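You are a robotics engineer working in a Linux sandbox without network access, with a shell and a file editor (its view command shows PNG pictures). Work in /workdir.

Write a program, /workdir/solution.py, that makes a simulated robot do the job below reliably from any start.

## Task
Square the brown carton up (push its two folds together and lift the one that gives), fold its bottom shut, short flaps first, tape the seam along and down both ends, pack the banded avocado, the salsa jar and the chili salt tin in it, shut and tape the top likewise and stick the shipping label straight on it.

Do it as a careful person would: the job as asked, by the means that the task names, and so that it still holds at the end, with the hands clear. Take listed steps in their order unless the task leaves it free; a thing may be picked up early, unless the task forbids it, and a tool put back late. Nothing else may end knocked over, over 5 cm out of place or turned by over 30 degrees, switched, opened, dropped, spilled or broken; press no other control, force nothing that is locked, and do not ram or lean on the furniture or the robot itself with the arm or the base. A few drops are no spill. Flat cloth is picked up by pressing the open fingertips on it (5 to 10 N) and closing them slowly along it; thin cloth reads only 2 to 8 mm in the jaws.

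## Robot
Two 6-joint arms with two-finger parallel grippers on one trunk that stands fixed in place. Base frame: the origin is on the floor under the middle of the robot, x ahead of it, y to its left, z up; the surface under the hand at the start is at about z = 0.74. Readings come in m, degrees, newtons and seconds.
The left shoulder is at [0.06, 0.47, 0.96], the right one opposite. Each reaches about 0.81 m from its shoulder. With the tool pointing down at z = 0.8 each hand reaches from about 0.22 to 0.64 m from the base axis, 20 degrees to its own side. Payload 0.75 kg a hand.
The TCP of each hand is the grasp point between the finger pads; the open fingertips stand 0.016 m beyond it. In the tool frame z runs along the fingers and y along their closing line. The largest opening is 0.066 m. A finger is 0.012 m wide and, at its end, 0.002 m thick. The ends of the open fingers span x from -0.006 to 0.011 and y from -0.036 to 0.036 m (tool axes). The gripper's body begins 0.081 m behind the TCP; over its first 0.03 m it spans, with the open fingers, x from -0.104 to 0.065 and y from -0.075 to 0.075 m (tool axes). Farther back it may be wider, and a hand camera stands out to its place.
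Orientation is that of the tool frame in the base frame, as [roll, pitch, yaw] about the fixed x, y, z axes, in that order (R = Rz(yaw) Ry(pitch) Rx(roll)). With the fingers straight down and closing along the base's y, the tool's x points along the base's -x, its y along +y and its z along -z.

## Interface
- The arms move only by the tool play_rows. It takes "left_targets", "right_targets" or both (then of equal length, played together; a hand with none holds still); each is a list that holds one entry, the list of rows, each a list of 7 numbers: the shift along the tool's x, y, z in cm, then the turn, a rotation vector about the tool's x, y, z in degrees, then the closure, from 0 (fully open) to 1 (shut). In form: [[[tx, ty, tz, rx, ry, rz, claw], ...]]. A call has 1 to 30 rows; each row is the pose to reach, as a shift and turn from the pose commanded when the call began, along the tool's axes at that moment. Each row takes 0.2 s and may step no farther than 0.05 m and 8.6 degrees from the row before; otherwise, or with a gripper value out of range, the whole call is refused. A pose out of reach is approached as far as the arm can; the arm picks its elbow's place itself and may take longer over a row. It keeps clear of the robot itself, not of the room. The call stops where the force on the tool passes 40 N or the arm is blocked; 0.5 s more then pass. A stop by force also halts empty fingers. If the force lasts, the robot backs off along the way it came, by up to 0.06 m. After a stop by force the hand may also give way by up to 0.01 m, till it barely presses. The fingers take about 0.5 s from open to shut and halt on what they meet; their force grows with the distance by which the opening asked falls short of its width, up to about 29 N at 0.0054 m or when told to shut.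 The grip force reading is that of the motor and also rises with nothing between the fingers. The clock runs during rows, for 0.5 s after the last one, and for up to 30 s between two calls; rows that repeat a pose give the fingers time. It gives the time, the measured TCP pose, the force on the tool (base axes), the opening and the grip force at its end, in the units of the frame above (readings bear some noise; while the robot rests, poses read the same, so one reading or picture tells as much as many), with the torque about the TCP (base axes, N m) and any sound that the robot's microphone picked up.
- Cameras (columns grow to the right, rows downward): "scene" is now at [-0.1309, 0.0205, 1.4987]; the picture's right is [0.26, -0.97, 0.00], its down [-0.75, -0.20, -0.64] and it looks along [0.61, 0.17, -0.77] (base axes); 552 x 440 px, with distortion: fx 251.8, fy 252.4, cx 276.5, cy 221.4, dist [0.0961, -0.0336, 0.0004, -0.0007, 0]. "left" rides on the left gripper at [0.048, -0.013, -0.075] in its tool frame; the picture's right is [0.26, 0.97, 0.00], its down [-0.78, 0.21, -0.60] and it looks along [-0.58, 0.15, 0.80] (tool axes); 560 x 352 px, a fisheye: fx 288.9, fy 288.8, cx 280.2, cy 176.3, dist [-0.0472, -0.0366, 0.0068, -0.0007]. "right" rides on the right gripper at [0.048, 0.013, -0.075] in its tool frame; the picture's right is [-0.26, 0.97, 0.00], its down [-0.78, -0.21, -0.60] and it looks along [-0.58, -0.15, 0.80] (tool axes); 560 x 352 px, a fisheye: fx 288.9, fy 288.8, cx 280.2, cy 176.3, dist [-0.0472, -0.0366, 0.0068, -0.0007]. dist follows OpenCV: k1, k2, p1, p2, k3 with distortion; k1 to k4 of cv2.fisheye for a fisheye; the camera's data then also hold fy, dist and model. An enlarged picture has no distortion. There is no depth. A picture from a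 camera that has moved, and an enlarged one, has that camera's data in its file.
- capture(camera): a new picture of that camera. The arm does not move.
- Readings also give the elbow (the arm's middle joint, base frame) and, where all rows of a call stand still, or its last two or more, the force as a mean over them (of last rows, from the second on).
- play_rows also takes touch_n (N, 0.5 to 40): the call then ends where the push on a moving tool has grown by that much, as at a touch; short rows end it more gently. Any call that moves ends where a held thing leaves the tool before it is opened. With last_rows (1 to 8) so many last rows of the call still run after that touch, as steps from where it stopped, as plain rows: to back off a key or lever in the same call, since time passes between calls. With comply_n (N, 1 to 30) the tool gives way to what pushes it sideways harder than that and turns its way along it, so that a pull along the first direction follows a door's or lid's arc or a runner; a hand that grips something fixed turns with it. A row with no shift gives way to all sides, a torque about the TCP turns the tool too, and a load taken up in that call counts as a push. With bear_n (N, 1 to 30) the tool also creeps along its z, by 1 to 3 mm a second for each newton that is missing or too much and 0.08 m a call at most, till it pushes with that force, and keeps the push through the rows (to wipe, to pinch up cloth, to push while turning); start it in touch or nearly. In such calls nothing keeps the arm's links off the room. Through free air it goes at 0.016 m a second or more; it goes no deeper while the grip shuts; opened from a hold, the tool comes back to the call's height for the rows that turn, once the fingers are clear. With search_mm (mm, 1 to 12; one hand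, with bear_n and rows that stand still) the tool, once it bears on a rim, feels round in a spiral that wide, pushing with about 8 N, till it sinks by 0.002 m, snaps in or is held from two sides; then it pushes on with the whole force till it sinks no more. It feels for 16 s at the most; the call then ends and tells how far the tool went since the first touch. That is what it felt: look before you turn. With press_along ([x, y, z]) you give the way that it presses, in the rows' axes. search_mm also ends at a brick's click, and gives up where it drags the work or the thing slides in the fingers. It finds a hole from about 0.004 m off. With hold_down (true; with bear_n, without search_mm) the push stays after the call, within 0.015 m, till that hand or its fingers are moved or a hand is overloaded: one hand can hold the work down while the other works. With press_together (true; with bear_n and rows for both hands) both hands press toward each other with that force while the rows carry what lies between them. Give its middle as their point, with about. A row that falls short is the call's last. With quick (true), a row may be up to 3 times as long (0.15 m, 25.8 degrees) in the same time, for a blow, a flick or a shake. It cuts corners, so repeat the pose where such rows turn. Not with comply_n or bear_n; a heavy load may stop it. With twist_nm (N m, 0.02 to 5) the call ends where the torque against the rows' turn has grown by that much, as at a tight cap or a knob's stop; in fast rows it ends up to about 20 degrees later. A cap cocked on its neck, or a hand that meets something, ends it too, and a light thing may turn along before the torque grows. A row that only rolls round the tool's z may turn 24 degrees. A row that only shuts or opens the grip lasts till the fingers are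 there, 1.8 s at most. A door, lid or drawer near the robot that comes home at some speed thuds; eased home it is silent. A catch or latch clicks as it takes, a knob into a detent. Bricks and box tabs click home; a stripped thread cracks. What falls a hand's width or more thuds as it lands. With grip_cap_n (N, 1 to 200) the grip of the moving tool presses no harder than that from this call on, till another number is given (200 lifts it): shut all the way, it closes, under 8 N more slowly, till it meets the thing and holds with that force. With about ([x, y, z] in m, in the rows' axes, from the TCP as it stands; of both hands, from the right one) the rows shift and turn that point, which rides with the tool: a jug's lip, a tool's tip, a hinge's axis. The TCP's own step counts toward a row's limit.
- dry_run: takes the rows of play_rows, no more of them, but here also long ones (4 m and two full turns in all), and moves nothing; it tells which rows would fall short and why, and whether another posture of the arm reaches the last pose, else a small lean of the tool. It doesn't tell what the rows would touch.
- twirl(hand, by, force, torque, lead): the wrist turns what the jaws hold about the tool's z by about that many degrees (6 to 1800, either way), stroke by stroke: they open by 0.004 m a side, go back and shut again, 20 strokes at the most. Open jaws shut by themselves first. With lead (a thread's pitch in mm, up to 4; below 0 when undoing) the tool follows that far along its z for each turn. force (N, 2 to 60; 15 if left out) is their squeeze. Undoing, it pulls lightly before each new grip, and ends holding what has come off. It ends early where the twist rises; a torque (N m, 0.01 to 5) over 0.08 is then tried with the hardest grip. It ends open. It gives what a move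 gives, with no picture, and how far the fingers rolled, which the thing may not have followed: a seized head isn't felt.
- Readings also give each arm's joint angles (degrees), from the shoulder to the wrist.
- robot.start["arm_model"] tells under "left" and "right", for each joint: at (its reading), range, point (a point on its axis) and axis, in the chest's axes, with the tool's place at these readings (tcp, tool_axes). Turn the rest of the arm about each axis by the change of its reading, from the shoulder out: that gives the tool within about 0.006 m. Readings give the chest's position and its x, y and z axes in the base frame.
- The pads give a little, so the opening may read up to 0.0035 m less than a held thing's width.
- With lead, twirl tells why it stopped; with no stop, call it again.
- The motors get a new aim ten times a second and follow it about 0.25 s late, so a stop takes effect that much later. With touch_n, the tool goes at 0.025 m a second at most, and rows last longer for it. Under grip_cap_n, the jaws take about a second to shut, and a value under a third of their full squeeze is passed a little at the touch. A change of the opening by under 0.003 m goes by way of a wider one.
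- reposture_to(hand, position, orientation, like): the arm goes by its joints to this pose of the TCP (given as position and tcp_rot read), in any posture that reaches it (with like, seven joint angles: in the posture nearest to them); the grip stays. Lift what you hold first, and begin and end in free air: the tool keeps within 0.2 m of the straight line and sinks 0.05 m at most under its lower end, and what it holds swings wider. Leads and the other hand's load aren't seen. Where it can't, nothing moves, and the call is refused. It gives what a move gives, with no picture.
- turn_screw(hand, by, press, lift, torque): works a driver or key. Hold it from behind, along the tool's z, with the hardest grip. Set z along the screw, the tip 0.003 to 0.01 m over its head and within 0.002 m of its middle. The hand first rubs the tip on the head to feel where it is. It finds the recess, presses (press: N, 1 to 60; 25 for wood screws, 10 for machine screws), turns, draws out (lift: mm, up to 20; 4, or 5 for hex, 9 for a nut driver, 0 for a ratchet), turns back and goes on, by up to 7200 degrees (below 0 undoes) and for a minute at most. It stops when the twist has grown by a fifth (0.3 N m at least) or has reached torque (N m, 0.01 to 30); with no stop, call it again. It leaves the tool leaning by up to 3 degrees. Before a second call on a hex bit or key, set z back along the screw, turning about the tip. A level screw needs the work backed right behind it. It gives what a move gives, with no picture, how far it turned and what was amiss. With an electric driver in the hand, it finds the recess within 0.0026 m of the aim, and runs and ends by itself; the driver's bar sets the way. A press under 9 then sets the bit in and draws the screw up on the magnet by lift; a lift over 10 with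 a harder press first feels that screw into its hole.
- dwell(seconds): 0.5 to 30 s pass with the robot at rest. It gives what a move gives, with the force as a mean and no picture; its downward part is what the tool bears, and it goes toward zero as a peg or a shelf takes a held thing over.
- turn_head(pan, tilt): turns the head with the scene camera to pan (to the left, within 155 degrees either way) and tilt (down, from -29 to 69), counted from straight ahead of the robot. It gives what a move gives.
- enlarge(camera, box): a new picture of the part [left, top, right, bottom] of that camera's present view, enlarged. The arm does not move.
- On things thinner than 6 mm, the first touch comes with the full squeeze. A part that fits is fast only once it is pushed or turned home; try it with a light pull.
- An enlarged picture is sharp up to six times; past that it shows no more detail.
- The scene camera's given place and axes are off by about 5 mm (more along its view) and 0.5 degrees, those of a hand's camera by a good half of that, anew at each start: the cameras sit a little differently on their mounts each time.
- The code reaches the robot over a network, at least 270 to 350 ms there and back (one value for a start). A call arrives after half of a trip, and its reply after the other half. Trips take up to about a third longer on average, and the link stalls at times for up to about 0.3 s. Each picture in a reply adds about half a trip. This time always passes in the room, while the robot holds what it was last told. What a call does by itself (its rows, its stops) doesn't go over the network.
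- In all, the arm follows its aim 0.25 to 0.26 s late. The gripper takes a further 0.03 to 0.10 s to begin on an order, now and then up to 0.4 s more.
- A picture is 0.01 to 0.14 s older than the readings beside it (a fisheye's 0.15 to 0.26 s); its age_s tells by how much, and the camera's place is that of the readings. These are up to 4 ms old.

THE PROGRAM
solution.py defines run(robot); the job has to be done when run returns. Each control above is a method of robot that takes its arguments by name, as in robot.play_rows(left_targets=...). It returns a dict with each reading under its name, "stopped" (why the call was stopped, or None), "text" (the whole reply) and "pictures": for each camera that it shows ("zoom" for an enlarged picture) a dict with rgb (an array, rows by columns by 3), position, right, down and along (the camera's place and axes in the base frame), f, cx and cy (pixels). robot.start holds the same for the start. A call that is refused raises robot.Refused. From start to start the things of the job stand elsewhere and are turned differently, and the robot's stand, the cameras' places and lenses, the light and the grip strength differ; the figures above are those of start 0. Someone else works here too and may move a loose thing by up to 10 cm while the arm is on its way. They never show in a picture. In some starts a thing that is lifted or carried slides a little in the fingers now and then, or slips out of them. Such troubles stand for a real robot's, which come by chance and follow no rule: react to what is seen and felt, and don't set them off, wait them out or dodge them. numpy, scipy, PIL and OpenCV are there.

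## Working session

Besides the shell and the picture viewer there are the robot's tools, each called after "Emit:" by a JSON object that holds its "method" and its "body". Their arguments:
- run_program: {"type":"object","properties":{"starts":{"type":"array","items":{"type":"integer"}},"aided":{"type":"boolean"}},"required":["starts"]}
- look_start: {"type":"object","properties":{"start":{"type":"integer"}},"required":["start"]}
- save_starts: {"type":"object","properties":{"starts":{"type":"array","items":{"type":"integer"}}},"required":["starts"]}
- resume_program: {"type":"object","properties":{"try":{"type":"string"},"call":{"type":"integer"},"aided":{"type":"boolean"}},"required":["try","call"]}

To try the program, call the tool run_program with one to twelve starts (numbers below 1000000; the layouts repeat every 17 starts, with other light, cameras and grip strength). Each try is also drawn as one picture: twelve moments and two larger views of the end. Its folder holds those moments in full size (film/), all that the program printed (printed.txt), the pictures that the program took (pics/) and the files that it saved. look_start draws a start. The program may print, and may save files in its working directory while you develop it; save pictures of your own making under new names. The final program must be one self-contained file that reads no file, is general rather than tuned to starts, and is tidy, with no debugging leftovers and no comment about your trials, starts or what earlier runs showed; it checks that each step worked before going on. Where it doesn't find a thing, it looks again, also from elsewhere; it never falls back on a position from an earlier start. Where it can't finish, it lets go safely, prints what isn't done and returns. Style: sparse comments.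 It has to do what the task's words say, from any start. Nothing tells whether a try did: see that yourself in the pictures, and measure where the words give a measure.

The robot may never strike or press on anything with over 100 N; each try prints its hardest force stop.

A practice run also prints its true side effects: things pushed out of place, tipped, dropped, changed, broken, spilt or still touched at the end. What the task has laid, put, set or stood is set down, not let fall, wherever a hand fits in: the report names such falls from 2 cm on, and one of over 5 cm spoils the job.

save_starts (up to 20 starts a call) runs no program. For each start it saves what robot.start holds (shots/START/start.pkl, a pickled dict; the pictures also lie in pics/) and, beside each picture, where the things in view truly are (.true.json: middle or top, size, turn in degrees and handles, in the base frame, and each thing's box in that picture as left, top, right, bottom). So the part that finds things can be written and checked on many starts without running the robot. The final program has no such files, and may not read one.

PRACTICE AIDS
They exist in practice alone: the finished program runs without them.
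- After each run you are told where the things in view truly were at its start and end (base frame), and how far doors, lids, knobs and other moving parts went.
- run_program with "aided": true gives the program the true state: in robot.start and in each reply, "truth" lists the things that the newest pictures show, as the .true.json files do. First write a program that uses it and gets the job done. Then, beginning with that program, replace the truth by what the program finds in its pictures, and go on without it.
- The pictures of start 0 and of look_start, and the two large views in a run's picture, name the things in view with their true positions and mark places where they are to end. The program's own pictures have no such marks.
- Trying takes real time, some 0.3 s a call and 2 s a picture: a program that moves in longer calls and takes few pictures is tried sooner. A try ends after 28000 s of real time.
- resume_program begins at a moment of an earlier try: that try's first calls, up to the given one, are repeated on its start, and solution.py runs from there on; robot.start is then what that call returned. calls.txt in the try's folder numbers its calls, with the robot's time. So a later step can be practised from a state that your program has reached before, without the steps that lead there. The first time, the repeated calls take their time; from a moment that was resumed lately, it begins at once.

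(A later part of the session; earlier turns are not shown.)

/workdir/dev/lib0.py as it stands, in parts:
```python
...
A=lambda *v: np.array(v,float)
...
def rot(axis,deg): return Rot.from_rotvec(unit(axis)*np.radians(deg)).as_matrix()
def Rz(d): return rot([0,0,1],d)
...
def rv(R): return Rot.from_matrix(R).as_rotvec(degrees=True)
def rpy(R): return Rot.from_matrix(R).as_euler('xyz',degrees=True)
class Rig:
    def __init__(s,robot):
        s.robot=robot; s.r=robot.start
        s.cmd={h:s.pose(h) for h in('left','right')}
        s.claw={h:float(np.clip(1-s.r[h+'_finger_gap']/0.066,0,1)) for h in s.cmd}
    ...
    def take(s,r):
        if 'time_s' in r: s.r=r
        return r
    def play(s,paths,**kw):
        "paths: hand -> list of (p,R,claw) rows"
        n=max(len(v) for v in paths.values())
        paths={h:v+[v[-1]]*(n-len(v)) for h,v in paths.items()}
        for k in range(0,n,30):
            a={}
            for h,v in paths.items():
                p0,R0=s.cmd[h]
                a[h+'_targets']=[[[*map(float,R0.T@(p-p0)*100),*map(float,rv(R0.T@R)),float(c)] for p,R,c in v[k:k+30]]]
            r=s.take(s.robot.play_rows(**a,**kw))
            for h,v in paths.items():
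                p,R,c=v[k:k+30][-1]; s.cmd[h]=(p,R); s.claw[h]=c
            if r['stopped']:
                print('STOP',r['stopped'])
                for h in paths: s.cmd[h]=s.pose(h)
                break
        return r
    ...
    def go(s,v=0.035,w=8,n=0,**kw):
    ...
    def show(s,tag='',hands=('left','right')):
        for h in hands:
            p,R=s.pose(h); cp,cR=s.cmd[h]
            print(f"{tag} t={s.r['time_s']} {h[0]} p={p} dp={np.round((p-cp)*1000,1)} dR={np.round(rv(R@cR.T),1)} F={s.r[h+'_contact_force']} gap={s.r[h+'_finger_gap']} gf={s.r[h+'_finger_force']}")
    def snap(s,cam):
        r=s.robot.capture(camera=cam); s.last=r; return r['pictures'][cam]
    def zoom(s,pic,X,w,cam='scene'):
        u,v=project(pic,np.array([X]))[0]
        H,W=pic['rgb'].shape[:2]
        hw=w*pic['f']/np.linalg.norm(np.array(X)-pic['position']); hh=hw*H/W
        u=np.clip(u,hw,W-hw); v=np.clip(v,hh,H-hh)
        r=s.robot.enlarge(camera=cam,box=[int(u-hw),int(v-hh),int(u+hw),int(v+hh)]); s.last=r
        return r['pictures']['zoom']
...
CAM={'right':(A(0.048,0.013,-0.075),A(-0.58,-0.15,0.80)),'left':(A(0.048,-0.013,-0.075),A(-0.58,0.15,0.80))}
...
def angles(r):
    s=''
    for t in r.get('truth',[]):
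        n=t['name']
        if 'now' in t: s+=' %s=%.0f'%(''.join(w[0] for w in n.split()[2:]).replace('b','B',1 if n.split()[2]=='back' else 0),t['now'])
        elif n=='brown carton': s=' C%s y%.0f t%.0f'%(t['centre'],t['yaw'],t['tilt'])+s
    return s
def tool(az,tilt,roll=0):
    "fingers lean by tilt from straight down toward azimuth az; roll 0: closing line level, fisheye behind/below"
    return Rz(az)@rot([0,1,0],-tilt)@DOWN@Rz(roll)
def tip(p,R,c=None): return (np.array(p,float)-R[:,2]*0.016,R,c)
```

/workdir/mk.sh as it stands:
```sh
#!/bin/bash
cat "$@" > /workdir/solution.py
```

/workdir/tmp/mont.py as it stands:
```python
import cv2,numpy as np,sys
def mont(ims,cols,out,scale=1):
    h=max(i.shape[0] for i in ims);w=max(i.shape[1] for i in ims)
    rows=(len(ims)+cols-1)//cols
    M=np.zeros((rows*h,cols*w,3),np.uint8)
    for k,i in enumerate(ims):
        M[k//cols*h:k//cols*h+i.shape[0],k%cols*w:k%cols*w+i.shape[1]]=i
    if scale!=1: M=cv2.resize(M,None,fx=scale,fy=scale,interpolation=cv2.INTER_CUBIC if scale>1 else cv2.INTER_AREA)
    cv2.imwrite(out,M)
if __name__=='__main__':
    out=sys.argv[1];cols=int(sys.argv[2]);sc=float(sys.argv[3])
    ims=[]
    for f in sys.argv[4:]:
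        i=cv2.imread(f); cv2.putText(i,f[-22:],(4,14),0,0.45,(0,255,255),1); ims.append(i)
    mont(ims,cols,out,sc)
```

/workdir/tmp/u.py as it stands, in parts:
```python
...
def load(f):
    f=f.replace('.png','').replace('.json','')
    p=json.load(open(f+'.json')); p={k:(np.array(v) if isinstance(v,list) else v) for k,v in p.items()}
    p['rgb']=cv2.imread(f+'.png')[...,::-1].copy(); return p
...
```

Emit:
{"method": "run_program", "body": {"starts": [0], "aided": true}}

```text
start 0: the program ran to its end; ended at 60 s after 30 calls; force stops 5, the hardest at 52 N; side effects: none; picture: runs/006_start0/film.png
truly, at the start (base frame, m): brown carton middle [0.363, -0.065, 0.742], turned -89.0 degrees; banded avocado middle [0.316, 0.183, 0.772], turned -86.0 degrees; brown carton inside top [0.318, -0.066, 0.813], turned -89.0 degrees; salsa jar middle [0.383, 0.24, 0.778], turned -86.0 degrees; chili salt tin middle [0.388, 0.15, 0.761], turned -86.0 degrees; shipping label middle [0.534, 0.18, 0.815], turned -113.0 degrees; brown carton left wall middle [0.362, -0.035, 0.748], turned to 2.0 degrees (shut 90.0, open 0.0); brown carton left bottom flap middle [0.279, -0.037, 0.748], turned to 0.0 degrees (shut 90.0, open 0.0); brown carton front bottom flap middle [0.276, -0.067, 0.742], turned to 0.0 degrees (shut 90.0, open 0.0); brown carton left top flap middle [0.444, -0.033, 0.748], turned to 0.0 degrees (shut 90.0, open 0.0); brown carton front top flap middle [0.449, -0.063, 0.742], turned to 0.0 degrees (shut 90.0, open 0.0); brown carton back wall middle [0.366, -0.205, 0.751], turned to 178.0 degrees (shut 90.0, open 0.0); brown carton back bottom flap middle [0.279, -0.207, 0.751], turned to 0.0 degrees (shut 90.0, open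 0.0); brown carton back top flap middle [0.452, -0.203, 0.751], turned to 0.0 degrees (shut 90.0, open 0.0); goods tray middle [0.352, 0.193, 0.746], turned -86.0 degrees; label feeder middle [0.558, 0.17, 0.777], turned -113.0 degrees
truly, at the end (base frame, m): brown carton middle [0.416, -0.016, 0.742], turned -88.0 degrees; banded avocado middle [0.321, 0.19, 0.772], turned -84.0 degrees; brown carton inside top [0.371, -0.017, 0.814], turned -88.0 degrees; salsa jar middle [0.386, 0.249, 0.778], turned -84.0 degrees; chili salt tin middle [0.395, 0.16, 0.761], turned -84.0 degrees; shipping label middle [0.534, 0.18, 0.815], turned -113.0 degrees; goods tray middle [0.356, 0.201, 0.746], turned -84.0 degrees; brown carton left wall middle [0.415, 0.015, 0.748], turned to 2.0 degrees (shut 90.0, open 0.0); red tape gun middle [0.467, -0.441, 0.769], turned -10.0 degrees; brown carton right bottom flap middle [0.34, -0.189, 0.744], turned to -0.0 degrees (shut 90.0, open 0.0); label feeder middle [0.558, 0.17, 0.777], turned -113.0 degrees; brown carton left bottom flap middle [0.332, 0.011, 0.748], turned to 0.1 degrees (shut 90.0, open 0.0); brown carton left top flap middle [0.497, 0.018, 0.748], turned to 0.1 degrees (shut 90.0, open 0.0); brown carton right wall middle [0.423, -0.186, 0.744], turned to 2.0 degrees (shut 90.0, open 0.0); brown carton back bottom flap middle [0.335, -0.159, 0.75], turned to 0.3 degrees (shut 90.0, open 0.0); brown carton back wall middle [0.422, -0.155, 0.751], turned to 178.0 degrees (shut 90.0, open 0.0)
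truly, parts that move: brown carton left wall turns from 90 (shut) to 0 (open) degrees: 2 at the start, 2 to 2.1 on the way, 2 at the end; brown carton left bottom flap turns from 90 (shut) to 0 (open) degrees: 0 at the start, 0 to 0.1 on the way, 0.1 at the end; brown carton front bottom flap turns from 90 (shut) to 0 (open) degrees: 0 at the start, 0 to 0 on the way, -0 at the end; brown carton left top flap turns from 90 (shut) to 0 (open) degrees: 0 at the start, 0 to 0.1 on the way, 0.1 at the end; brown carton front top flap turns from 90 (shut) to 0 (open) degrees: 0 at the start, 0 to 0 on the way, -0 at the end; brown carton back wall turns from 90 (shut) to 0 (open) degrees: 178 at the start, 178 to 178 on the way, 178 at the end; brown carton back bottom flap turns from 90 (shut) to 0 (open) degrees: 0 at the start, 0 to 0.3 on the way, 0.3 at the end; brown carton back top flap turns from 90 (shut) to 0 (open) degrees: 0 at the start, 0 to 0 on the way, 0 at the end
.0] gap=0.0603 gf=0.3
50  C[0.377, -0.051, 0.764] y-89 t13 lw=2 ltf=0 Bw=178 lbf=0 ftf=0 Bbf=0 fbf=0 Btf=0
 t=31.0 l p=[0.3869 0.0656 0.756 ] dp=[19.6 18.8  0.3] dR=[ 0.2 -0.9  1. ] F=[0.2, 16.5, 11.9] gap=0.0605 gf=1.4
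 t=31.0 r p=[ 0.3858 -0.2849  0.8522] dp=[ 21.8 -49.4  -7.9] dR=[-2.3 -1.8 -2.9] F=[-1.7, -28.8, 1.9] gap=0.0605 gf=0.8
60  C[0.382, -0.045, 0.768] y-89 t16 lw=2 ltf=0 Bw=178 lbf=0 ftf=0 Bbf=0 Btf=0 fbf=0
 t=33.5 l p=[0.3884 0.0672 0.7564] dp=[21.1 20.4  0.7] dR=[ 0.4 -0.8  1.1] F=[-2.5, 3.6, 5.3] gap=0.0605 gf=1.4
 t=33.5 r p=[ 0.3913 -0.281   0.8573] dp=[ 27.3 -65.2 -12. ] dR=[-3.  -2.  -3.5] F=[-4.8, -10.0, -1.4] gap=0.0603 gf=0.3
70  C[0.385, -0.042, 0.771] y-88 t17 lw=2 ltf=0 Bw=178 rbf=-0 lbf=0 ftf=0 Bbf=0 fbf=0 Btf=0
 t=35.2 l p=[0.3935 0.0725 0.7564] dp=[26.2 25.7  0.7] dR=[ 0.6 -1.   1.3] F=[-1.1, 7.7, 7.2] gap=0.0605 gf=1.8
 t=35.2 r p=[ 0.4003 -0.274   0.8651] dp=[ 36.3 -79.3  -9.9] dR=[-3.5 -2.9 -3.9] F=[-5.8, -19.5, 5.4] gap=0.0603 gf=0.0
80  C[0.392, -0.036, 0.773] y-87 t18 lw=2 ltf=0 Bw=178 rbf=-0 lbf=0 ftf=0 Bbf=0 fbf=0 Btf=0
 t=36.7 l p=[0.3995 0.0787 0.7563] dp=[32.2 31.9  0.6] dR=[ 0.7 -1.2  1.6] F=[0.1, 11.6, 9.7] gap=0.0605 gf=1.0
 t=36.7 r p=[ 0.4104 -0.2681  0.8656] dp=[ 46.4 -95.1 -11.3] dR=[-4.1 -3.8 -4.8] F=[-7.2, -27.8, 7.9] gap=0.0601 gf=0.1
90  C[0.399, -0.03, 0.773] y-86 t18 lw=2 ltf=0 rbf=-0 Bw=178 lbf=0 ftf=0 Bbf=0 fbf=0 Btf=0
STOP stopped in row 3 (right hand): the arm was blocked (hand on something outside); the commanded pose is now the measured one
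 t=39.0 l p=[0.4043 0.0844 0.757 ] dp=[37.  37.6  1.3] dR=[ 0.9 -1.1  2.1] F=[-2.2, 1.6, 3.0] gap=0.0601 gf=0.7
 t=39.0 r p=[ 0.4176 -0.2646  0.8606] dp=[0. 0. 0.] dR=[0. 0. 0.] F=[8.4, 3.0, -4.2] gap=0.0603 gf=0.0
100  C[0.405, -0.024, 0.771] y-86 t17 lw=2 ltf=0 rbf=-0 Bw=178 lbf=0 ftf=0 Bbf=0 fbf=0 Btf=0
STOP stopped in row 13 (right hand): the arm was blocked (hand on something outside); the commanded pose is now the measured one
 t=42.2 l p=[0.418  0.0995 0.7574] dp=[50.7 52.7  1.7] dR=[ 1.4 -1.6  2.7] F=[-2.9, 2.6, 2.7] gap=0.0603 gf=1.1
 t=42.2 r p=[ 0.4205 -0.2476  0.867 ] dp=[0. 0. 0.] dR=[0. 0. 0.] F=[4.8, 1.8, 1.1] gap=0.0603 gf=0.0
110  C[0.416, -0.009, 0.773] y-88 t18 lw=2 ltf=0 rbf=-0 Bw=178 lbf=0 ftf=0 Bbf=0 fbf=0 Btf=0
 C[0.416, -0.016, 0.742] y-88 t0 lw=2 ltf=0 lbf=0 ftf=-0 fbf=-0 rbf=-0 Bbf=0
 C[0.416, -0.016, 0.742] y-88 t0 lw=2 rbf=-0 lbf=0 ltf=0 Bbf=0 fbf=-0 Bw=178
 C[0.416, -0.016, 0.742] y-88 t0 lw=2 rbf=-0 lbf=0 ltf=0 Bbf=0 Bw=178 fbf=-0
```

```bash
cd /workdir/runs/006_start0/pics; python3 /workdir/tmp/mont.py /workdir/tmp/a.png 3 1 *zoom.png; cut -c1-150 ../printed.txt | head -50
```

```text
 C[0.363, -0.065, 0.742] y-89 t0 lw=2 ltf=0 lbf=0 Bw=178 ftf=0 Bbf=0 fbf=0 Btf=0
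 t=7.4 l p=[0.3663 0.0573 0.7738] dp=[ 2.3 -0.7  4.9] dR=[-0.1 -0.3  0. ] F=[1.3, 0.1, 3.5] gap=0.0601 gf=0.2
 t=7.4 r p=[ 0.3661 -0.3347  0.7746] dp=[2.1 3.3 5.7] dR=[ 0.9 -0.7  0.3] F=[0.9, -1.2, 3.3] gap=0.0601 gf=0.1
STOP stopped in row 7 (right hand): the force on the tool passed its limit at 50 N (the readings are from after the stop); the commanded pose is now t
 t=9.9 l p=[0.3662 0.0574 0.7561] dp=[0. 0. 0.] dR=[0. 0. 0.] F=[0.2, -0.4, 0.6] gap=0.0598 gf=0.1
 t=9.9 r p=[ 0.3675 -0.3364  0.7616] dp=[0. 0. 0.] dR=[0. 0. 0.] F=[1.1, 1.2, 1.5] gap=0.0647 gf=0.1
STOP stopped in row 6 (right hand): the force on the tool passed its limit at 52 N (the readings are from after the stop); the commanded pose is now t
 t=12.7 l p=[0.3695 0.0495 0.7558] dp=[0. 0. 0.] dR=[0. 0. 0.] F=[2.6, -2.8, 1.3] gap=0.0596 gf=0.0
 t=12.7 r p=[ 0.3687 -0.335   0.7623] dp=[0. 0. 0.] dR=[0. 0. 0.] F=[1.2, 0.3, 0.5] gap=0.0642 gf=0.1
 C[0.363, -0.065, 0.742] y-89 t0 lw=2 ltf=0 lbf=0 Bw=178 ftf=0 fbf=0 Bbf=0 Btf=0
STOP stopped in row 7 (right hand): the force on the tool passed its limit at 48 N (the readings are from after the stop); the commanded pose is now t
 t=15.0 l p=[0.3672 0.0463 0.7568] dp=[0. 0. 0.] dR=[0. 0. 0.] F=[2.5, -1.8, 0.4] gap=0.0601 gf=1.0
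 t=15.0 r p=[ 0.3707 -0.3343  0.7622] dp=[0. 0. 0.] dR=[0. 0. 0.] F=[0.8, -0.4, 2.8] gap=0.0642 gf=0.6
 C[0.363, -0.066, 0.742] y-89 t0 lw=2 ltf=0 lbf=0 Bw=178 ftf=0 fbf=0 Bbf=0 Btf=0
STOP stopped in row 8 (right hand): the force on the tool passed its limit at 47 N (the readings are from after the stop); the commanded pose is now t
 t=17.4 l p=[0.3677 0.0455 0.7565] dp=[0. 0. 0.] dR=[0. 0. 0.] F=[1.9, -1.9, -0.2] gap=0.0601 gf=0.4
 t=17.4 r p=[ 0.372  -0.3328  0.7621] dp=[0. 0. 0.] dR=[0. 0. 0.] F=[0.4, -0.4, -0.2] gap=0.0634 gf=0.1
 C[0.363, -0.067, 0.742] y-89 t0 lw=2 ltf=0 lbf=0 Bw=178 ftf=0 fbf=0 Bbf=0 Btf=0
STOP stopped in row 9 (right hand): the force on the tool passed its limit at 47 N (the readings are from after the stop); the commanded pose is now t
 t=20.1 l p=[0.3673 0.0468 0.7557] dp=[0. 0. 0.] dR=[0. 0. 0.] F=[-3.1, 2.7, 2.8] gap=0.0598 gf=0.0
 t=20.1 r p=[ 0.3727 -0.3262  0.7622] dp=[0. 0. 0.] dR=[0. 0. 0.] F=[1.5, 0.9, 0.0] gap=0.0603 gf=0.1
 C[0.363, -0.067, 0.742] y-89 t0 lw=2 ltf=0 Bw=178 lbf=0 ftf=0 Btf=0 Bbf=0 fbf=0
 t=22.6 l p=[0.3705 0.0487 0.7559] dp=[3.2 1.9 0.2] dR=[-0.2 -0.3  0.3] F=[1.5, 1.3, 4.1] gap=0.0605 gf=1.2
 t=22.6 r p=[ 0.3645 -0.3153  0.7657] dp=[  0.5 -19.2  -7.9] dR=[-1.1  1.1 -2.7] F=[-0.1, -10.6, -6.8] gap=0.0603 gf=0.0
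10  C[0.366, -0.064, 0.742] y-88 t0 lw=2 ltf=0 Bw=178 lbf=0 Bbf=0 ftf=0 fbf=0 Btf=0
 t=24.1 l p=[0.372  0.0503 0.7558] dp=[4.7 3.5 0.1] dR=[-0.2 -0.3  0.5] F=[1.6, 3.4, 6.4] gap=0.0605 gf=1.3
 t=24.1 r p=[ 0.3663 -0.3125  0.7853] dp=[  2.3 -22.   -9.3] dR=[-1.2  0.6 -2.6] F=[0.1, -13.0, -6.4] gap=0.0603 gf=0.1
20  C[0.368, -0.062, 0.748] y-88 t4 lw=2 ltf=0 Bw=178 lbf=0 Bbf=0 ftf=0 fbf=0 Btf=0
 t=25.7 l p=[0.3736 0.0522 0.7558] dp=[6.3 5.4 0.1] dR=[-0.1 -0.2  0.5] F=[0.7, 5.9, 6.4] gap=0.0605 gf=1.7
 t=25.7 r p=[ 0.3688 -0.309   0.8041] dp=[  4.8 -27.7 -10.3] dR=[-1.5  0.4 -2.4] F=[-2.0, -15.9, -5.5] gap=0.0603 gf=0.1
30  C[0.37, -0.06, 0.754] y-88 t7 lw=2 ltf=0 Bw=178 lbf=0 Bbf=0 ftf=0 fbf=0 Btf=0
 t=27.8 l p=[0.3784 0.0568 0.7558] dp=[11.1 10.   0.1] dR=[ 0.  -0.5  0.6] F=[0.1, 9.2, 8.4] gap=0.0605 gf=1.3
 t=27.8 r p=[ 0.3716 -0.3018  0.8213] dp=[  7.6 -33.  -10.9] dR=[-1.8 -0.  -2.6] F=[-1.0, -19.8, -4.2] gap=0.0603 gf=0.4
40  C[0.374, -0.055, 0.759] y-88 t10 lw=2 ltf=0 Bw=178 lbf=0 ftf=0 Bbf=0 fbf=0 Btf=0
 t=29.4 l p=[0.3821 0.0605 0.7559] dp=[14.8 13.7  0.2] dR=[ 0.1 -0.7  0.7] F=[-0.4, 10.7, 10.2] gap=0.0605 gf=1.8
 t=29.4 r p=[ 0.3771 -0.2947  0.8367] dp=[ 13.1 -41.4 -10.9] dR=[-2.1 -0.6 -2.6] F=[-1.6, -24.9, -2.0] gap=0.0603 gf=0.3
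50  C[0.377, -0.051, 0.764] y-89 t13 lw=2 ltf=0 Bw=178 lbf=0 ftf=0 Bbf=0 fbf=0 Btf=0
 t=31.0 l p=[0.3869 0.0656 0.756 ] dp=[19.6 18.8  0.3] dR=[ 0.2 -0.9  1. ] F=[0.2, 16.5, 11.9] gap=0.0605 gf=1.4
 t=31.0 r p=[ 0.3858 -0.2849  0.8522] dp=[ 21.8 -49.4  -7.9] dR=[-2.3 -1.8 -2.9] F=[-1.7, -28.8, 1.9] gap=0.0605 gf=0.8
60  C[0.382, -0.045, 0.768] y-89 t16 lw=2 ltf=0 Bw=178 lbf=0 ftf=0 Bbf=0 Btf=0 fbf=0
 t=33.5 l p=[0.3884 0.0672 0.7564] dp=[21.1 20.4  0.7] dR=[ 0.4 -0.8  1.1] F=[-2.5, 3.6, 5.3] gap=0.0605 gf=1.4
 t=33.5 r p=[ 0.3913 -0.281   0.8573] dp=[ 27.3 -65.2 -12. ] dR=[-3.  -2.  -3.5] F=[-4.8, -10.0, -1.4] gap=0.0603 gf=0.3
70  C[0.385, -0.042, 0.771] y-88 t17 lw=2 ltf=0 Bw=178 rbf=-0 lbf=0 ftf=0 Bbf=0 fbf=0 Btf=0
 t=35.2 l p=[0.3935 0.0725 0.7564] dp=[26.2 25.7  0.7] dR=[ 0.6 -1.   1.3] F=[-1.1, 7.7, 7.2] gap=0.0605 gf=1.8
 t=35.2 r p=[ 0.4003 -0.274   0.8651] dp=[ 36.3 -79.3  -9.9] dR=[-3.5 -2.9 -3.9] F=[-5.8, -19.5, 5.4] gap=0.0603 gf=0.0
80  C[0.392, -0.036, 0.773] y-87 t18 lw=2 ltf=0 Bw=178 rbf=-0 lbf=0 ftf=0 Bbf=0 fbf=0 Btf=0
 t=36.7 l p=[0.3995 0.0787 0.7563] dp=[32.2 31.9  0.6] dR=[ 0.7 -1.2  1.6] F=[0.1, 11.6, 9.7] gap=0.0605 gf=1.0
 t=36.7 r p=[ 0.4104 -0.2681  0.8656] dp=[ 46.4 -95.1 -11.3] dR=[-4.1 -3.8 -4.8] F=[-7.2, -27.8, 7.9] gap=0.0601 gf=0.1
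90  C[0.399, -0.03, 0.773] y-86 t18 lw=2 ltf=0 rbf=-0 Bw=178 lbf=0 ftf=0 Bbf=0 fbf=0 Btf=0
STOP stopped in row 3 (right hand): the arm was blocked (hand on something outside); the commanded pose is now the measured one
```

View /workdir/tmp/a.png

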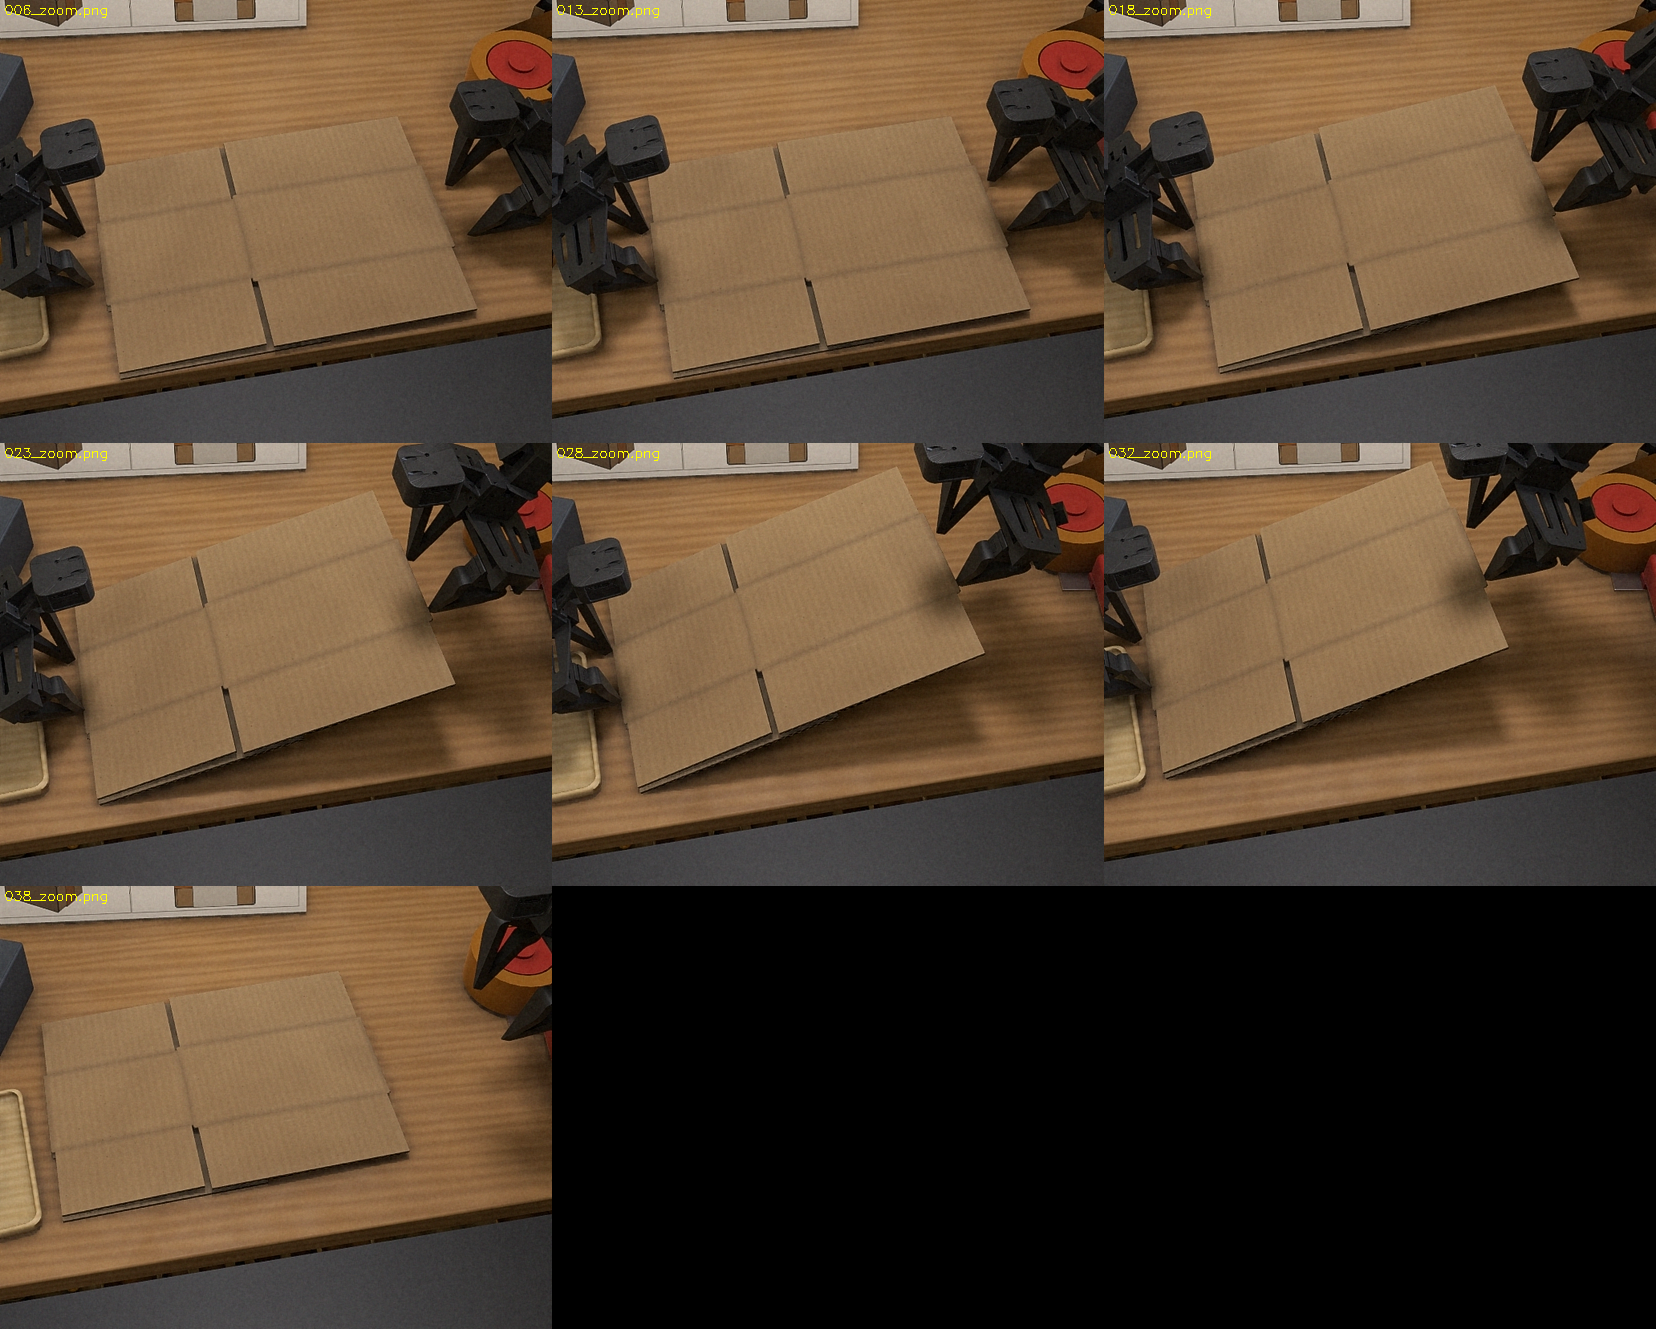

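```bash
cd /workdir; cat >> dev/lib0.py <<'E'
SH={'left':A(0.06,0.47,0.96),'right':A(0.06,-0.47,0.96)}
SG={'left':A(-1,1,1,-1,1,-1),'right':A(1,1,1,1,1,1)}
R0=np.array([[0,0,1.],[0,1,0],[-1,0,0]])
QLO,QHI=A(-175,-104,2,-175,-105,-175),A(175,70,178,175,126,175)
X_,Y_,Z_=np.eye(3)
def fk(h,q):
    q=np.asarray(q,float)*SG[h]
    R1=Rz(q[0]); R2=R1@rot(Y_,q[1]); R3=R2@rot(Y_,q[2]-90); R4=R3@rot(X_,q[3]); R5=R4@rot(Y_,q[4]); R6=R5@rot(X_,q[5])
    e=SH[h]+R2@A(0.05955,0,0.3); w=e+R3[:,0]*0.3; p=w+R6[:,0]*0.1996
    ax=[Z_,R1[:,1],R1[:,1],R3[:,0],R4[:,1],R5[:,0]]; pt=[SH[h],SH[h],e,w,w,w]
    J=np.array([np.r_[np.cross(a,p-o),a]*s for a,o,s in zip(ax,pt,SG[h])]).T
    return p,R6@R0,J
def ik(h,p,R,near=None):
    d=np.asarray(p)-R[:,2]*0.1996-SH[h]; a=np.degrees(np.arctan2(d[1],d[0])); r=np.hypot(d[0],d[1]); D=np.linalg.norm(d)
    L=np.hypot(0.05955,0.3); c=(L*L+0.09-D*D)/(0.6*L)
    if abs(c)>1: return None
    off=np.degrees(np.arctan2(0.05955,0.3))
    up=np.degrees(np.arctan2(r,d[2])-np.arccos((L*L+D*D-0.09)/(2*L*D)))
    q2=up-off; q3=180-np.degrees(np.arccos(c))+off
    M=(Rz(a)@rot(Y_,q2+q3-90)).T@R@R0.T
    b=np.degrees(np.arccos(np.clip(M[0,0],-1,1))); u=np.degrees(np.arctan2(M[1,0],-M[2,0])); v=np.degrees(np.arctan2(M[0,1],M[0,2]))
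    wrap=lambda x:(x+180)%360-180
    S=[A(a,q2,q3,u,b,v)*SG[h],A(a,q2,q3,wrap(u+180),-b,wrap(v+180))*SG[h]]
    if near is None: return S[0]
    return min(S,key=lambda q:np.abs(q-near).sum())
def joints(r,h): return np.delete(np.array(r[h+'_joint angles']),2)
import pickle
LOG=open('log.txt','w') if __name__!='lib0' else None
def log(*a): print(*a,file=LOG,flush=True)
E
python3 - <<'E'
import re
s=open('/workdir/dev/lib0.py').read()
s=s.replace("print('STOP',r['stopped'])","log('STOP',r['stopped'])")
s=s.replace("""            print(f"{tag} t={s.r['time_s']} {h[0]} p={p} dp={np.round((p-cp)*1000,1)} dR={np.round(rv(R@cR.T),1)} F={s.r[h+'_contact_force']} gap={s.r[h+'_finger_gap']} gf={s.r[h+'_finger_force']}")""",
"""            f=lambda v,n=0:'('+','.join('%.*f'%(n,x) for x in v)+')'
            log(f"{tag} {h[0]} p{f(p*1000)} dp{f((p-cp)*1000)} dR{f(rv(R@cR.T))} F{f(s.r[h+'_contact_force'])} g{s.r[h+'_finger_gap']*1000:.1f}/{s.r[h+'_finger_force']:.0f}")""")
s=s.replace("""            if r['stopped']:
""","""            s.hist.append(({k:v for k,v in r.items() if k!='pictures'},dict(s.cmd),kw)); pickle.dump(s.hist,open('hist.pkl','wb'))
            if r['stopped']:
""")
s=s.replace("s.robot=robot; s.r=robot.start","s.robot=robot; s.r=robot.start; s.hist=[]")
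s=s.replace("s+=' %s=%.0f'%","s+=' %s=%.1f'%")
open('/workdir/dev/lib0.py','w').write(s)
E
python3 - <<'E'
import sys; sys.path.insert(0,'tmp')
from u import *
for h,q,p in (('right',[36.7, 11.3,133.5, 131.0, 64.4, 162.9],[0.3286,-0.0999,0.9952]),('left',[20.7, -26.0, 104.6, 0.1, 101.7, 20.5],[0.261, 0.3939, 1.1154]),('left',[38.9, 0.3, 89.2, -0.1, 91.3, 38.7],[0.3387, 0.2452, 1.0622])):
    P,R,J=fk(h,q); print(P-p,rpy(R),ik(h,P,R))
E
cat > dev/p2.py <<'E'
def run(robot):
    g=Rig(robot)
    g.take(robot.turn_head(pan=-10,tilt=50))
    RL,RR=tool(-90,25),tool(90,10)
    x=0.364
    g.go(left=tip([x,0.05,0.82],RL,0.3),right=tip([x,-0.325,0.82],RR,0.3))
    p=g.snap('scene'); log(angles(g.last))
    g.go(left=tip([x,0.05,0.755],RL),right=tip([x,-0.325,0.755],RR),v=0.02); g.show()
    for z in (0.745,0.74,0.735,0.73):
        g.go(left=tip([x,0.05,z],RL),right=tip([x,-0.325,z],RR),v=0.004); g.show(z)
    g.zoom(p,[x,-0.14,0.78],0.27)
    g.go(left=tip([x,0.035,0.733],RL),right=tip([x,-0.305,0.735],RR),v=0.004); g.show()
    for f in (10,20,30):
        r=g.go(left=(None,None),right=(None,None),n=15,bear_n=f,press_together=True); g.show(f); log(angles(g.r)); log(r['text'][:300] if f==10 else '')
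    g.zoom(p,[x,-0.14,0.78],0.27)
E
./mk.sh dev/lib0.py dev/p2.py
```

```text
[ 0.     -0.0004 -0.0002] [-91.0125  47.1058 -11.1457] [ 36.7  11.3 133.5 131.   64.4 162.9]
[ 0.     -0.0002  0.    ] [179.9868  -0.3153 179.78  ] [ 20.7 -26.  104.6   0.1 101.7  20.5]
[0.0004 0.0001 0.0005] [179.4217  -0.5618 179.8044] [38.9  0.3 89.2 -0.1 91.3 38.7]
```

Emit:
{"method": "run_program", "body": {"starts": [0], "aided": true}}

```text
start 0: the program ran to its end; ended at 29 s after 14 calls; force stops 0; side effects: gk carton right is still touched; gk carton back is still touched; picture: runs/007_start0/film.png
truly, at the start (base frame, m): brown carton middle [0.363, -0.065, 0.742], turned -89.0 degrees; banded avocado middle [0.316, 0.183, 0.772], turned -86.0 degrees; brown carton inside top [0.318, -0.066, 0.813], turned -89.0 degrees; salsa jar middle [0.383, 0.24, 0.778], turned -86.0 degrees; chili salt tin middle [0.388, 0.15, 0.761], turned -86.0 degrees; shipping label middle [0.534, 0.18, 0.815], turned -113.0 degrees; brown carton left wall middle [0.362, -0.035, 0.748], turned to 2.0 degrees (shut 90.0, open 0.0); brown carton left bottom flap middle [0.279, -0.037, 0.748], turned to 0.0 degrees (shut 90.0, open 0.0); brown carton front bottom flap middle [0.276, -0.067, 0.742], turned to 0.0 degrees (shut 90.0, open 0.0); brown carton left top flap middle [0.444, -0.033, 0.748], turned to 0.0 degrees (shut 90.0, open 0.0); brown carton front top flap middle [0.449, -0.063, 0.742], turned to 0.0 degrees (shut 90.0, open 0.0); brown carton back wall middle [0.366, -0.205, 0.751], turned to 178.0 degrees (shut 90.0, open 0.0); brown carton back bottom flap middle [0.279, -0.207, 0.751], turned to 0.0 degrees (shut 90.0, open 0.0); brown carton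 back top flap middle [0.452, -0.203, 0.751], turned to 0.0 degrees (shut 90.0, open 0.0); goods tray middle [0.352, 0.193, 0.746], turned -86.0 degrees; label feeder middle [0.558, 0.17, 0.777], turned -113.0 degrees
truly, at the end (base frame, m): brown carton middle [0.38, 0.033, 0.743], turned -91.0 degrees; banded avocado middle [0.312, 0.226, 0.772], turned -90.0 degrees; brown carton inside top [0.335, 0.034, 0.814], turned -91.0 degrees; salsa jar middle [0.384, 0.277, 0.778], turned -92.0 degrees; chili salt tin middle [0.381, 0.185, 0.761], turned -92.0 degrees; shipping label middle [0.534, 0.18, 0.815], turned -113.0 degrees; brown carton back wall middle [0.377, -0.106, 0.75], turned to 178.0 degrees (shut 90.0, open 0.0); brown carton right wall middle [0.376, -0.137, 0.744], turned to 2.0 degrees (shut 90.0, open 0.0); brown carton back top flap middle [0.463, -0.108, 0.75], turned to 0.0 degrees (shut 90.0, open 0.0); brown carton back bottom flap middle [0.291, -0.105, 0.75], turned to 0.0 degrees (shut 90.0, open 0.0); brown carton right top flap middle [0.459, -0.138, 0.744], turned to 0.4 degrees (shut 90.0, open 0.0); brown carton right bottom flap middle [0.294, -0.135, 0.744], turned to -0.0 degrees (shut 90.0, open 0.0); brown carton front top flap middle [0.466, 0.032, 0.743], turned to 0.2 degrees (shut 90.0, open 0.0); brown carton left wall middle [0.381, 0.064, 0.749], turned to 2.0 degrees (shut 90.0, open 0.0); brown carton front bottom flap middle [0.294, 0.035, 0.743], turned to 0.2 degrees (shut 90.0, open 0.0); brown carton left top flap middle [0.463, 0.062, 0.749], turned to 0.0 degrees (shut 90.0, open 0.0)
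truly, parts that move: brown carton left wall turns from 90 (shut) to 0 (open) degrees: 2 at the start, 2 to 2 on the way, 2 at the end; brown carton left bottom flap turns from 90 (shut) to 0 (open) degrees: 0 at the start, 0 to 0.1 on the way, 0.1 at the end; brown carton front bottom flap turns from 90 (shut) to 0 (open) degrees: 0 at the start, 0 to 0.2 on the way, 0.2 at the end; brown carton left top flap turns from 90 (shut) to 0 (open) degrees: 0 at the start, 0 to 0 on the way, 0 at the end; brown carton front top flap turns from 90 (shut) to 0 (open) degrees: 0 at the start, 0 to 0.2 on the way, 0.2 at the end; brown carton back wall turns from 90 (shut) to 0 (open) degrees: 178 at the start, 178 to 178 on the way, 178 at the end; brown carton back bottom flap turns from 90 (shut) to 0 (open) degrees: 0 at the start, 0 to 0 on the way, 0 at the end; brown carton back top flap turns from 90 (shut) to 0 (open) degrees: 0 at the start, 0 to 0 on the way, 0 at the end
```

```bash
cd /workdir; cat > last.sh <<'E'
#!/bin/bash
ls -d /workdir/runs/* | tail -1
E
chmod +x last.sh; cat $(./last.sh)/log.txt | cut -c1-250
```

```text
 C[0.363, -0.065, 0.742] y-89 t0 lw=2.0 Bw=178.0 ltf=0.0 lbf=0.0 Bbf=0.0 Btf=0.0 ftf=0.0 fbf=0.0
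 l p(367,55,775) dp(3,-2,6) dR(-0,-1,-0) F(2,-1,3) g46.0/0
 r p(367,-324,777) dp(3,3,6) dR(1,-1,0) F(2,-0,4) g46.0/0
0.745 l p(366,56,764) dp(2,-1,4) dR(0,-0,0) F(-1,2,4) g46.0/0
0.745 r p(367,-325,766) dp(3,3,6) dR(1,-1,-0) F(2,1,5) g46.0/0
0.74 l p(365,57,758) dp(1,-0,3) dR(0,-0,0) F(-4,3,4) g46.0/0
0.74 r p(366,-324,761) dp(2,3,5) dR(1,-0,0) F(-0,-0,4) g46.0/0
0.735 l p(365,56,756) dp(1,-0,6) dR(0,-0,0) F(-4,6,9) g45.5/0
0.735 r p(366,-325,759) dp(2,3,9) dR(1,-0,0) F(-3,-4,17) g46.6/2
0.73 l p(367,56,756) dp(3,-1,11) dR(-0,-0,0) F(-12,13,18) g44.9/0
0.73 r p(367,-325,759) dp(3,3,13) dR(1,-1,0) F(-8,-7,36) g47.5/5
 l p(368,43,761) dp(4,1,13) dR(-0,-0,1) F(-7,8,4) g46.2/0
 r p(364,-310,762) dp(1,-2,11) dR(1,-0,-0) F(-4,-2,-2) g46.0/0
10 l p(377,38,762) dp(13,-3,14) dR(-0,-0,2) F(-11,19,11) g45.5/0
10 r p(370,-309,763) dp(6,-2,13) dR(1,-0,-3) F(-8,-13,5) g45.8/0
 C[0.367, -0.062, 0.742] y-89 t0 lw=2.0 ltf=0.0 Bw=178.0 lbf=0.0 ftf=0.1 Bbf=0.0 Btf=0.0 fbf=0.0
time_s: 20.3
left_position: [0.3771, 0.0383, 0.7619]
left_tcp_rot: [180.0, 25.1, 92.4]
left_contact_force: [-10.8, 18.9, 11.4]
left_mean force: [-9.48, 16.17, 9.88]
left_torque: [0.06, -0.35, 0.45]
left_finger_gap: 0.0455
left_finger_force: 0.1
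left_joint angles: [47.9, 41.9, 0.0, 90.0, 30.7, 32.0, 
20 l p(393,36,762) dp(29,-6,14) dR(0,0,5) F(-12,27,17) g45.8/0
20 r p(374,-309,763) dp(10,-1,13) dR(0,0,-6) F(-11,-25,11) g45.1/0
 C[0.379, -0.062, 0.742] y-91 t0 lw=2.0 ltf=0.0 Bw=178.0 lbf=0.0 ftf=0.1 Bbf=0.0 Btf=0.0 fbf=0.0

30 l p(389,-57,766) dp(25,-99,19) dR(-1,-1,3) F(-5,12,8) g46.2/1
30 r p(375,-220,762) dp(11,88,11) dR(0,-0,-3) F(-7,-14,4) g46.0/0
 C[0.381, 0.03, 0.742] y-91 t0 Bw=178.0 Btf=0.0 Bbf=0.0 ftf=0.2 lw=2.0 fbf=0.2 ltf=0.0 lbf=0.1
```

```bash
cd /workdir; python3 - <<'E'
import sys; sys.path.insert(0,'tmp')
from u import *
H=pickle.load(open('runs/007_start0/hist.pkl','rb'))
np.set_printoptions(precision=2)
for r,cmd,kw in H[:9]:
    for h in ('left','right'):
        q=joints(r,h); p,R,J=fk(h,q)
        pm=np.array(r[h+'_position']); Rm=Rot.from_euler('xyz',r[h+'_tcp_rot'],degrees=True).as_matrix()
        qc=ik(h,*cmd[h],near=q); qm=ik(h,pm,Rm,near=q)
        tau=J.T@np.r_[r[h+'_contact_force'],r[h+'_torque']]
        print(h[0],'dq',qm-qc,'tau',tau)
E
cat > dev/p2.py <<'E'
def run(robot):
    g=Rig(robot)
    for h,X,R,d in (('left',[0.25,0.035,0.745],tool(-10,25),0.13),('left',[0.33,0.035,0.745],tool(-60,25),0.13),('right',[0.25,-0.305,0.745],tool(10,25),0.13),('right',[0.25,-0.135,0.745],tool(0,30),0.16)):
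        c,a=CAM[h]
        P=(A(*X)+A(0,0,0.012)-R[:,2]*0.016-A(0.01,0,0),R,0)
        g.go(**{h:[(g.cmd[h][0]+A(0,0,0.03),None),(P[0]+A(0,0,0.05),P[1]),P]}); g.show(hands=[h])
        p=g.snap(h); g.zoom(p,X,0.04,h)
        g.go(**{h:(g.cmd[h][0]+A(0,0.1 if h=='left' else 0,0.1),None)})
E
./mk.sh dev/lib0.py dev/p2.py
```

```text
l dq [ 0.11 -0.21  0.43 -0.89 -0.11  0.91] tau [ 0.25  0.3   2.47 -0.36  1.52 -0.1 ]
r dq [-0.03 -0.74 -0.47  0.61  0.69 -0.37] tau [ 0.29 -1.51 -1.49  0.15 -0.18 -0.08]
l dq [ 0.08 -0.51 -0.41 -1.23  0.21  1.11] tau [-0.41 -2.03 -1.75  0.06 -0.43 -0.08]
r dq [-0.   -0.88 -0.24  1.08  0.45 -0.93] tau [-0.28 -1.31 -1.29 -0.03 -0.19 -0.05]
l dq [ 0.05 -0.45 -0.22 -1.08  0.23  1.07] tau [ 0.21 -1.27  0.03 -0.05  0.47 -0.08]
r dq [-0.05 -0.82 -0.16  1.2   0.32 -1.02] tau [ 0.03 -1.69 -1.47  0.05 -0.14 -0.06]
l dq [ 0.09 -0.36 -0.2  -1.3   0.28  1.27] tau [ 0.61 -0.92  0.9  -0.07  0.88 -0.06]
r dq [-0.01 -0.79 -0.15  1.26  0.5  -1.15] tau [ 0.02 -1.15 -0.39 -0.04  0.24 -0.06]
l dq [ 0.04 -0.82 -0.03 -1.29  0.39  1.49] tau [ 0.03 -2.9   0.66 -0.12  1.05 -0.02]
r dq [-0.12 -1.36 -0.1   1.13  1.   -1.07] tau [-0.47 -4.2  -0.15 -0.28  1.33 -0.11]
l dq [-0.16 -1.3  -0.1  -1.07  0.76  1.55] tau [ 0.81 -5.98  1.81 -0.16  2.03  0.03]
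r dq [-0.3  -2.21 -0.02  1.01  1.56 -1.  ] tau [-0.68 -8.74 -0.09 -0.32  2.76 -0.09]
l dq [-0.41 -1.77  0.4  -0.85  0.63  1.1 ] tau [ 0.32 -0.36  2.63 -0.21  1.43  0.03]
r dq [-0.8  -2.05  0.56  0.9   1.24 -1.14] tau [-0.25  1.49  2.24 -0.12  0.59  0.13]
l dq [-0.62 -0.66 -2.36 -3.09  1.81  5.09] tau [-1.79 -2.07  4.62 -0.65  2.47  0.26]
r dq [-0.88 -1.93 -0.39 -0.13  1.65  2.48] tau [-3.14  0.42  4.49 -0.84  1.51  0.34]
l dq [-1.51  0.99 -5.93 -5.56  3.33  8.96] tau [-4.44 -3.7   5.31 -1.2   3.07  0.35]
r dq [-0.81 -1.4  -1.62 -1.68  2.5   6.67] tau [-6.4  -0.17  6.72 -1.79  2.4   0.45]
```

Emit:
{"method": "run_program", "body": {"starts": [0], "aided": true}}

```text
start 0: the program ran to its end; ended at 25 s after 16 calls; force stops 0; side effects: none; picture: runs/008_start0/film.png
truly, at the start (base frame, m): brown carton middle [0.363, -0.065, 0.742], turned -89.0 degrees; banded avocado middle [0.316, 0.183, 0.772], turned -86.0 degrees; brown carton inside top [0.318, -0.066, 0.813], turned -89.0 degrees; salsa jar middle [0.383, 0.24, 0.778], turned -86.0 degrees; chili salt tin middle [0.388, 0.15, 0.761], turned -86.0 degrees; shipping label middle [0.534, 0.18, 0.815], turned -113.0 degrees; brown carton left wall middle [0.362, -0.035, 0.748], turned to 2.0 degrees (shut 90.0, open 0.0); brown carton left bottom flap middle [0.279, -0.037, 0.748], turned to 0.0 degrees (shut 90.0, open 0.0); brown carton front bottom flap middle [0.276, -0.067, 0.742], turned to 0.0 degrees (shut 90.0, open 0.0); brown carton left top flap middle [0.444, -0.033, 0.748], turned to 0.0 degrees (shut 90.0, open 0.0); brown carton front top flap middle [0.449, -0.063, 0.742], turned to 0.0 degrees (shut 90.0, open 0.0); brown carton back wall middle [0.366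, -0.205, 0.751], turned to 178.0 degrees (shut 90.0, open 0.0); brown carton back bottom flap middle [0.279, -0.207, 0.751], turned to 0.0 degrees (shut 90.0, open 0.0); brown carton back top flap middle [0.452, -0.203, 0.751], turned to 0.0 degrees (shut 90.0, open 0.0); goods tray middle [0.352, 0.193, 0.746], turned -86.0 degrees; label feeder middle [0.558, 0.17, 0.777], turned -113.0 degrees
truly, at the end (base frame, m): brown carton middle [0.363, -0.065, 0.742], turned -89.0 degrees; banded avocado middle [0.316, 0.183, 0.772], turned -86.0 degrees; brown carton inside top [0.318, -0.066, 0.813], turned -89.0 degrees; salsa jar middle [0.383, 0.24, 0.778], turned -86.0 degrees; chili salt tin middle [0.388, 0.15, 0.761], turned -86.0 degrees; shipping label middle [0.534, 0.18, 0.815], turned -113.0 degrees; goods tray middle [0.352, 0.193, 0.746], turned -86.0 degrees; brown carton back bottom flap middle [0.279, -0.207, 0.751], turned to 0.0 degrees (shut 90.0, open 0.0); brown carton front bottom flap middle [0.276, -0.067, 0.742], turned to 0.0 degrees (shut 90.0, open 0.0); brown carton left bottom flap middle [0.279, -0.037, 0.748], turned to 0.0 degrees (shut 90.0, open 0.0); brown carton back wall middle [0.366, -0.205, 0.751], turned to 178.0 degrees (shut 90.0, open 0.0); brown carton left wall middle [0.362, -0.035, 0.748], turned to 2.0 degrees (shut 90.0, open 0.0); brown carton left top flap middle [0.444, -0.033, 0.748], turned to 0.0 degrees (shut 90.0, open 0.0); label feeder middle [0.558, 0.17, 0.777], turned -113.0 degrees; brown carton back top flap middle [0.452, -0.203, 0.751], turned to 0.0 degrees (shut 90.0, open 0.0); brown carton front top flap middle [0.449, -0.063, 0.742], turned to 0.0 degrees (shut 90.0, open 0.0)
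truly, parts that move: brown carton left wall turns from 90 (shut) to 0 (open) degrees: 2 at the start, 2 to 2 on the way, 2 at the end; brown carton left bottom flap turns from 90 (shut) to 0 (open) degrees: 0 at the start, 0 to 0 on the way, 0 at the end; brown carton front bottom flap turns from 90 (shut) to 0 (open) degrees: 0 at the start, 0 to 0 on the way, 0 at the end; brown carton left top flap turns from 90 (shut) to 0 (open) degrees: 0 at the start, 0 to 0 on the way, 0 at the end; brown carton front top flap turns from 90 (shut) to 0 (open) degrees: 0 at the start, 0 to 0 on the way, 0 at the end; brown carton back wall turns from 90 (shut) to 0 (open) degrees: 178 at the start, 178 to 178 on the way, 178 at the end; brown carton back bottom flap turns from 90 (shut) to 0 (open) degrees: 0 at the start, 0 to 0 on the way, 0 at the end; brown carton back top flap turns from 90 (shut) to 0 (open) degrees: 0 at the start, 0 to 0 on the way, 0 at the end
```

```bash
cd $(/workdir/last.sh)/pics;  python3 /workdir/tmp/mont.py /workdir/tmp/a.png 4 0.75 *zoom.png
```

```text
(no output)
```

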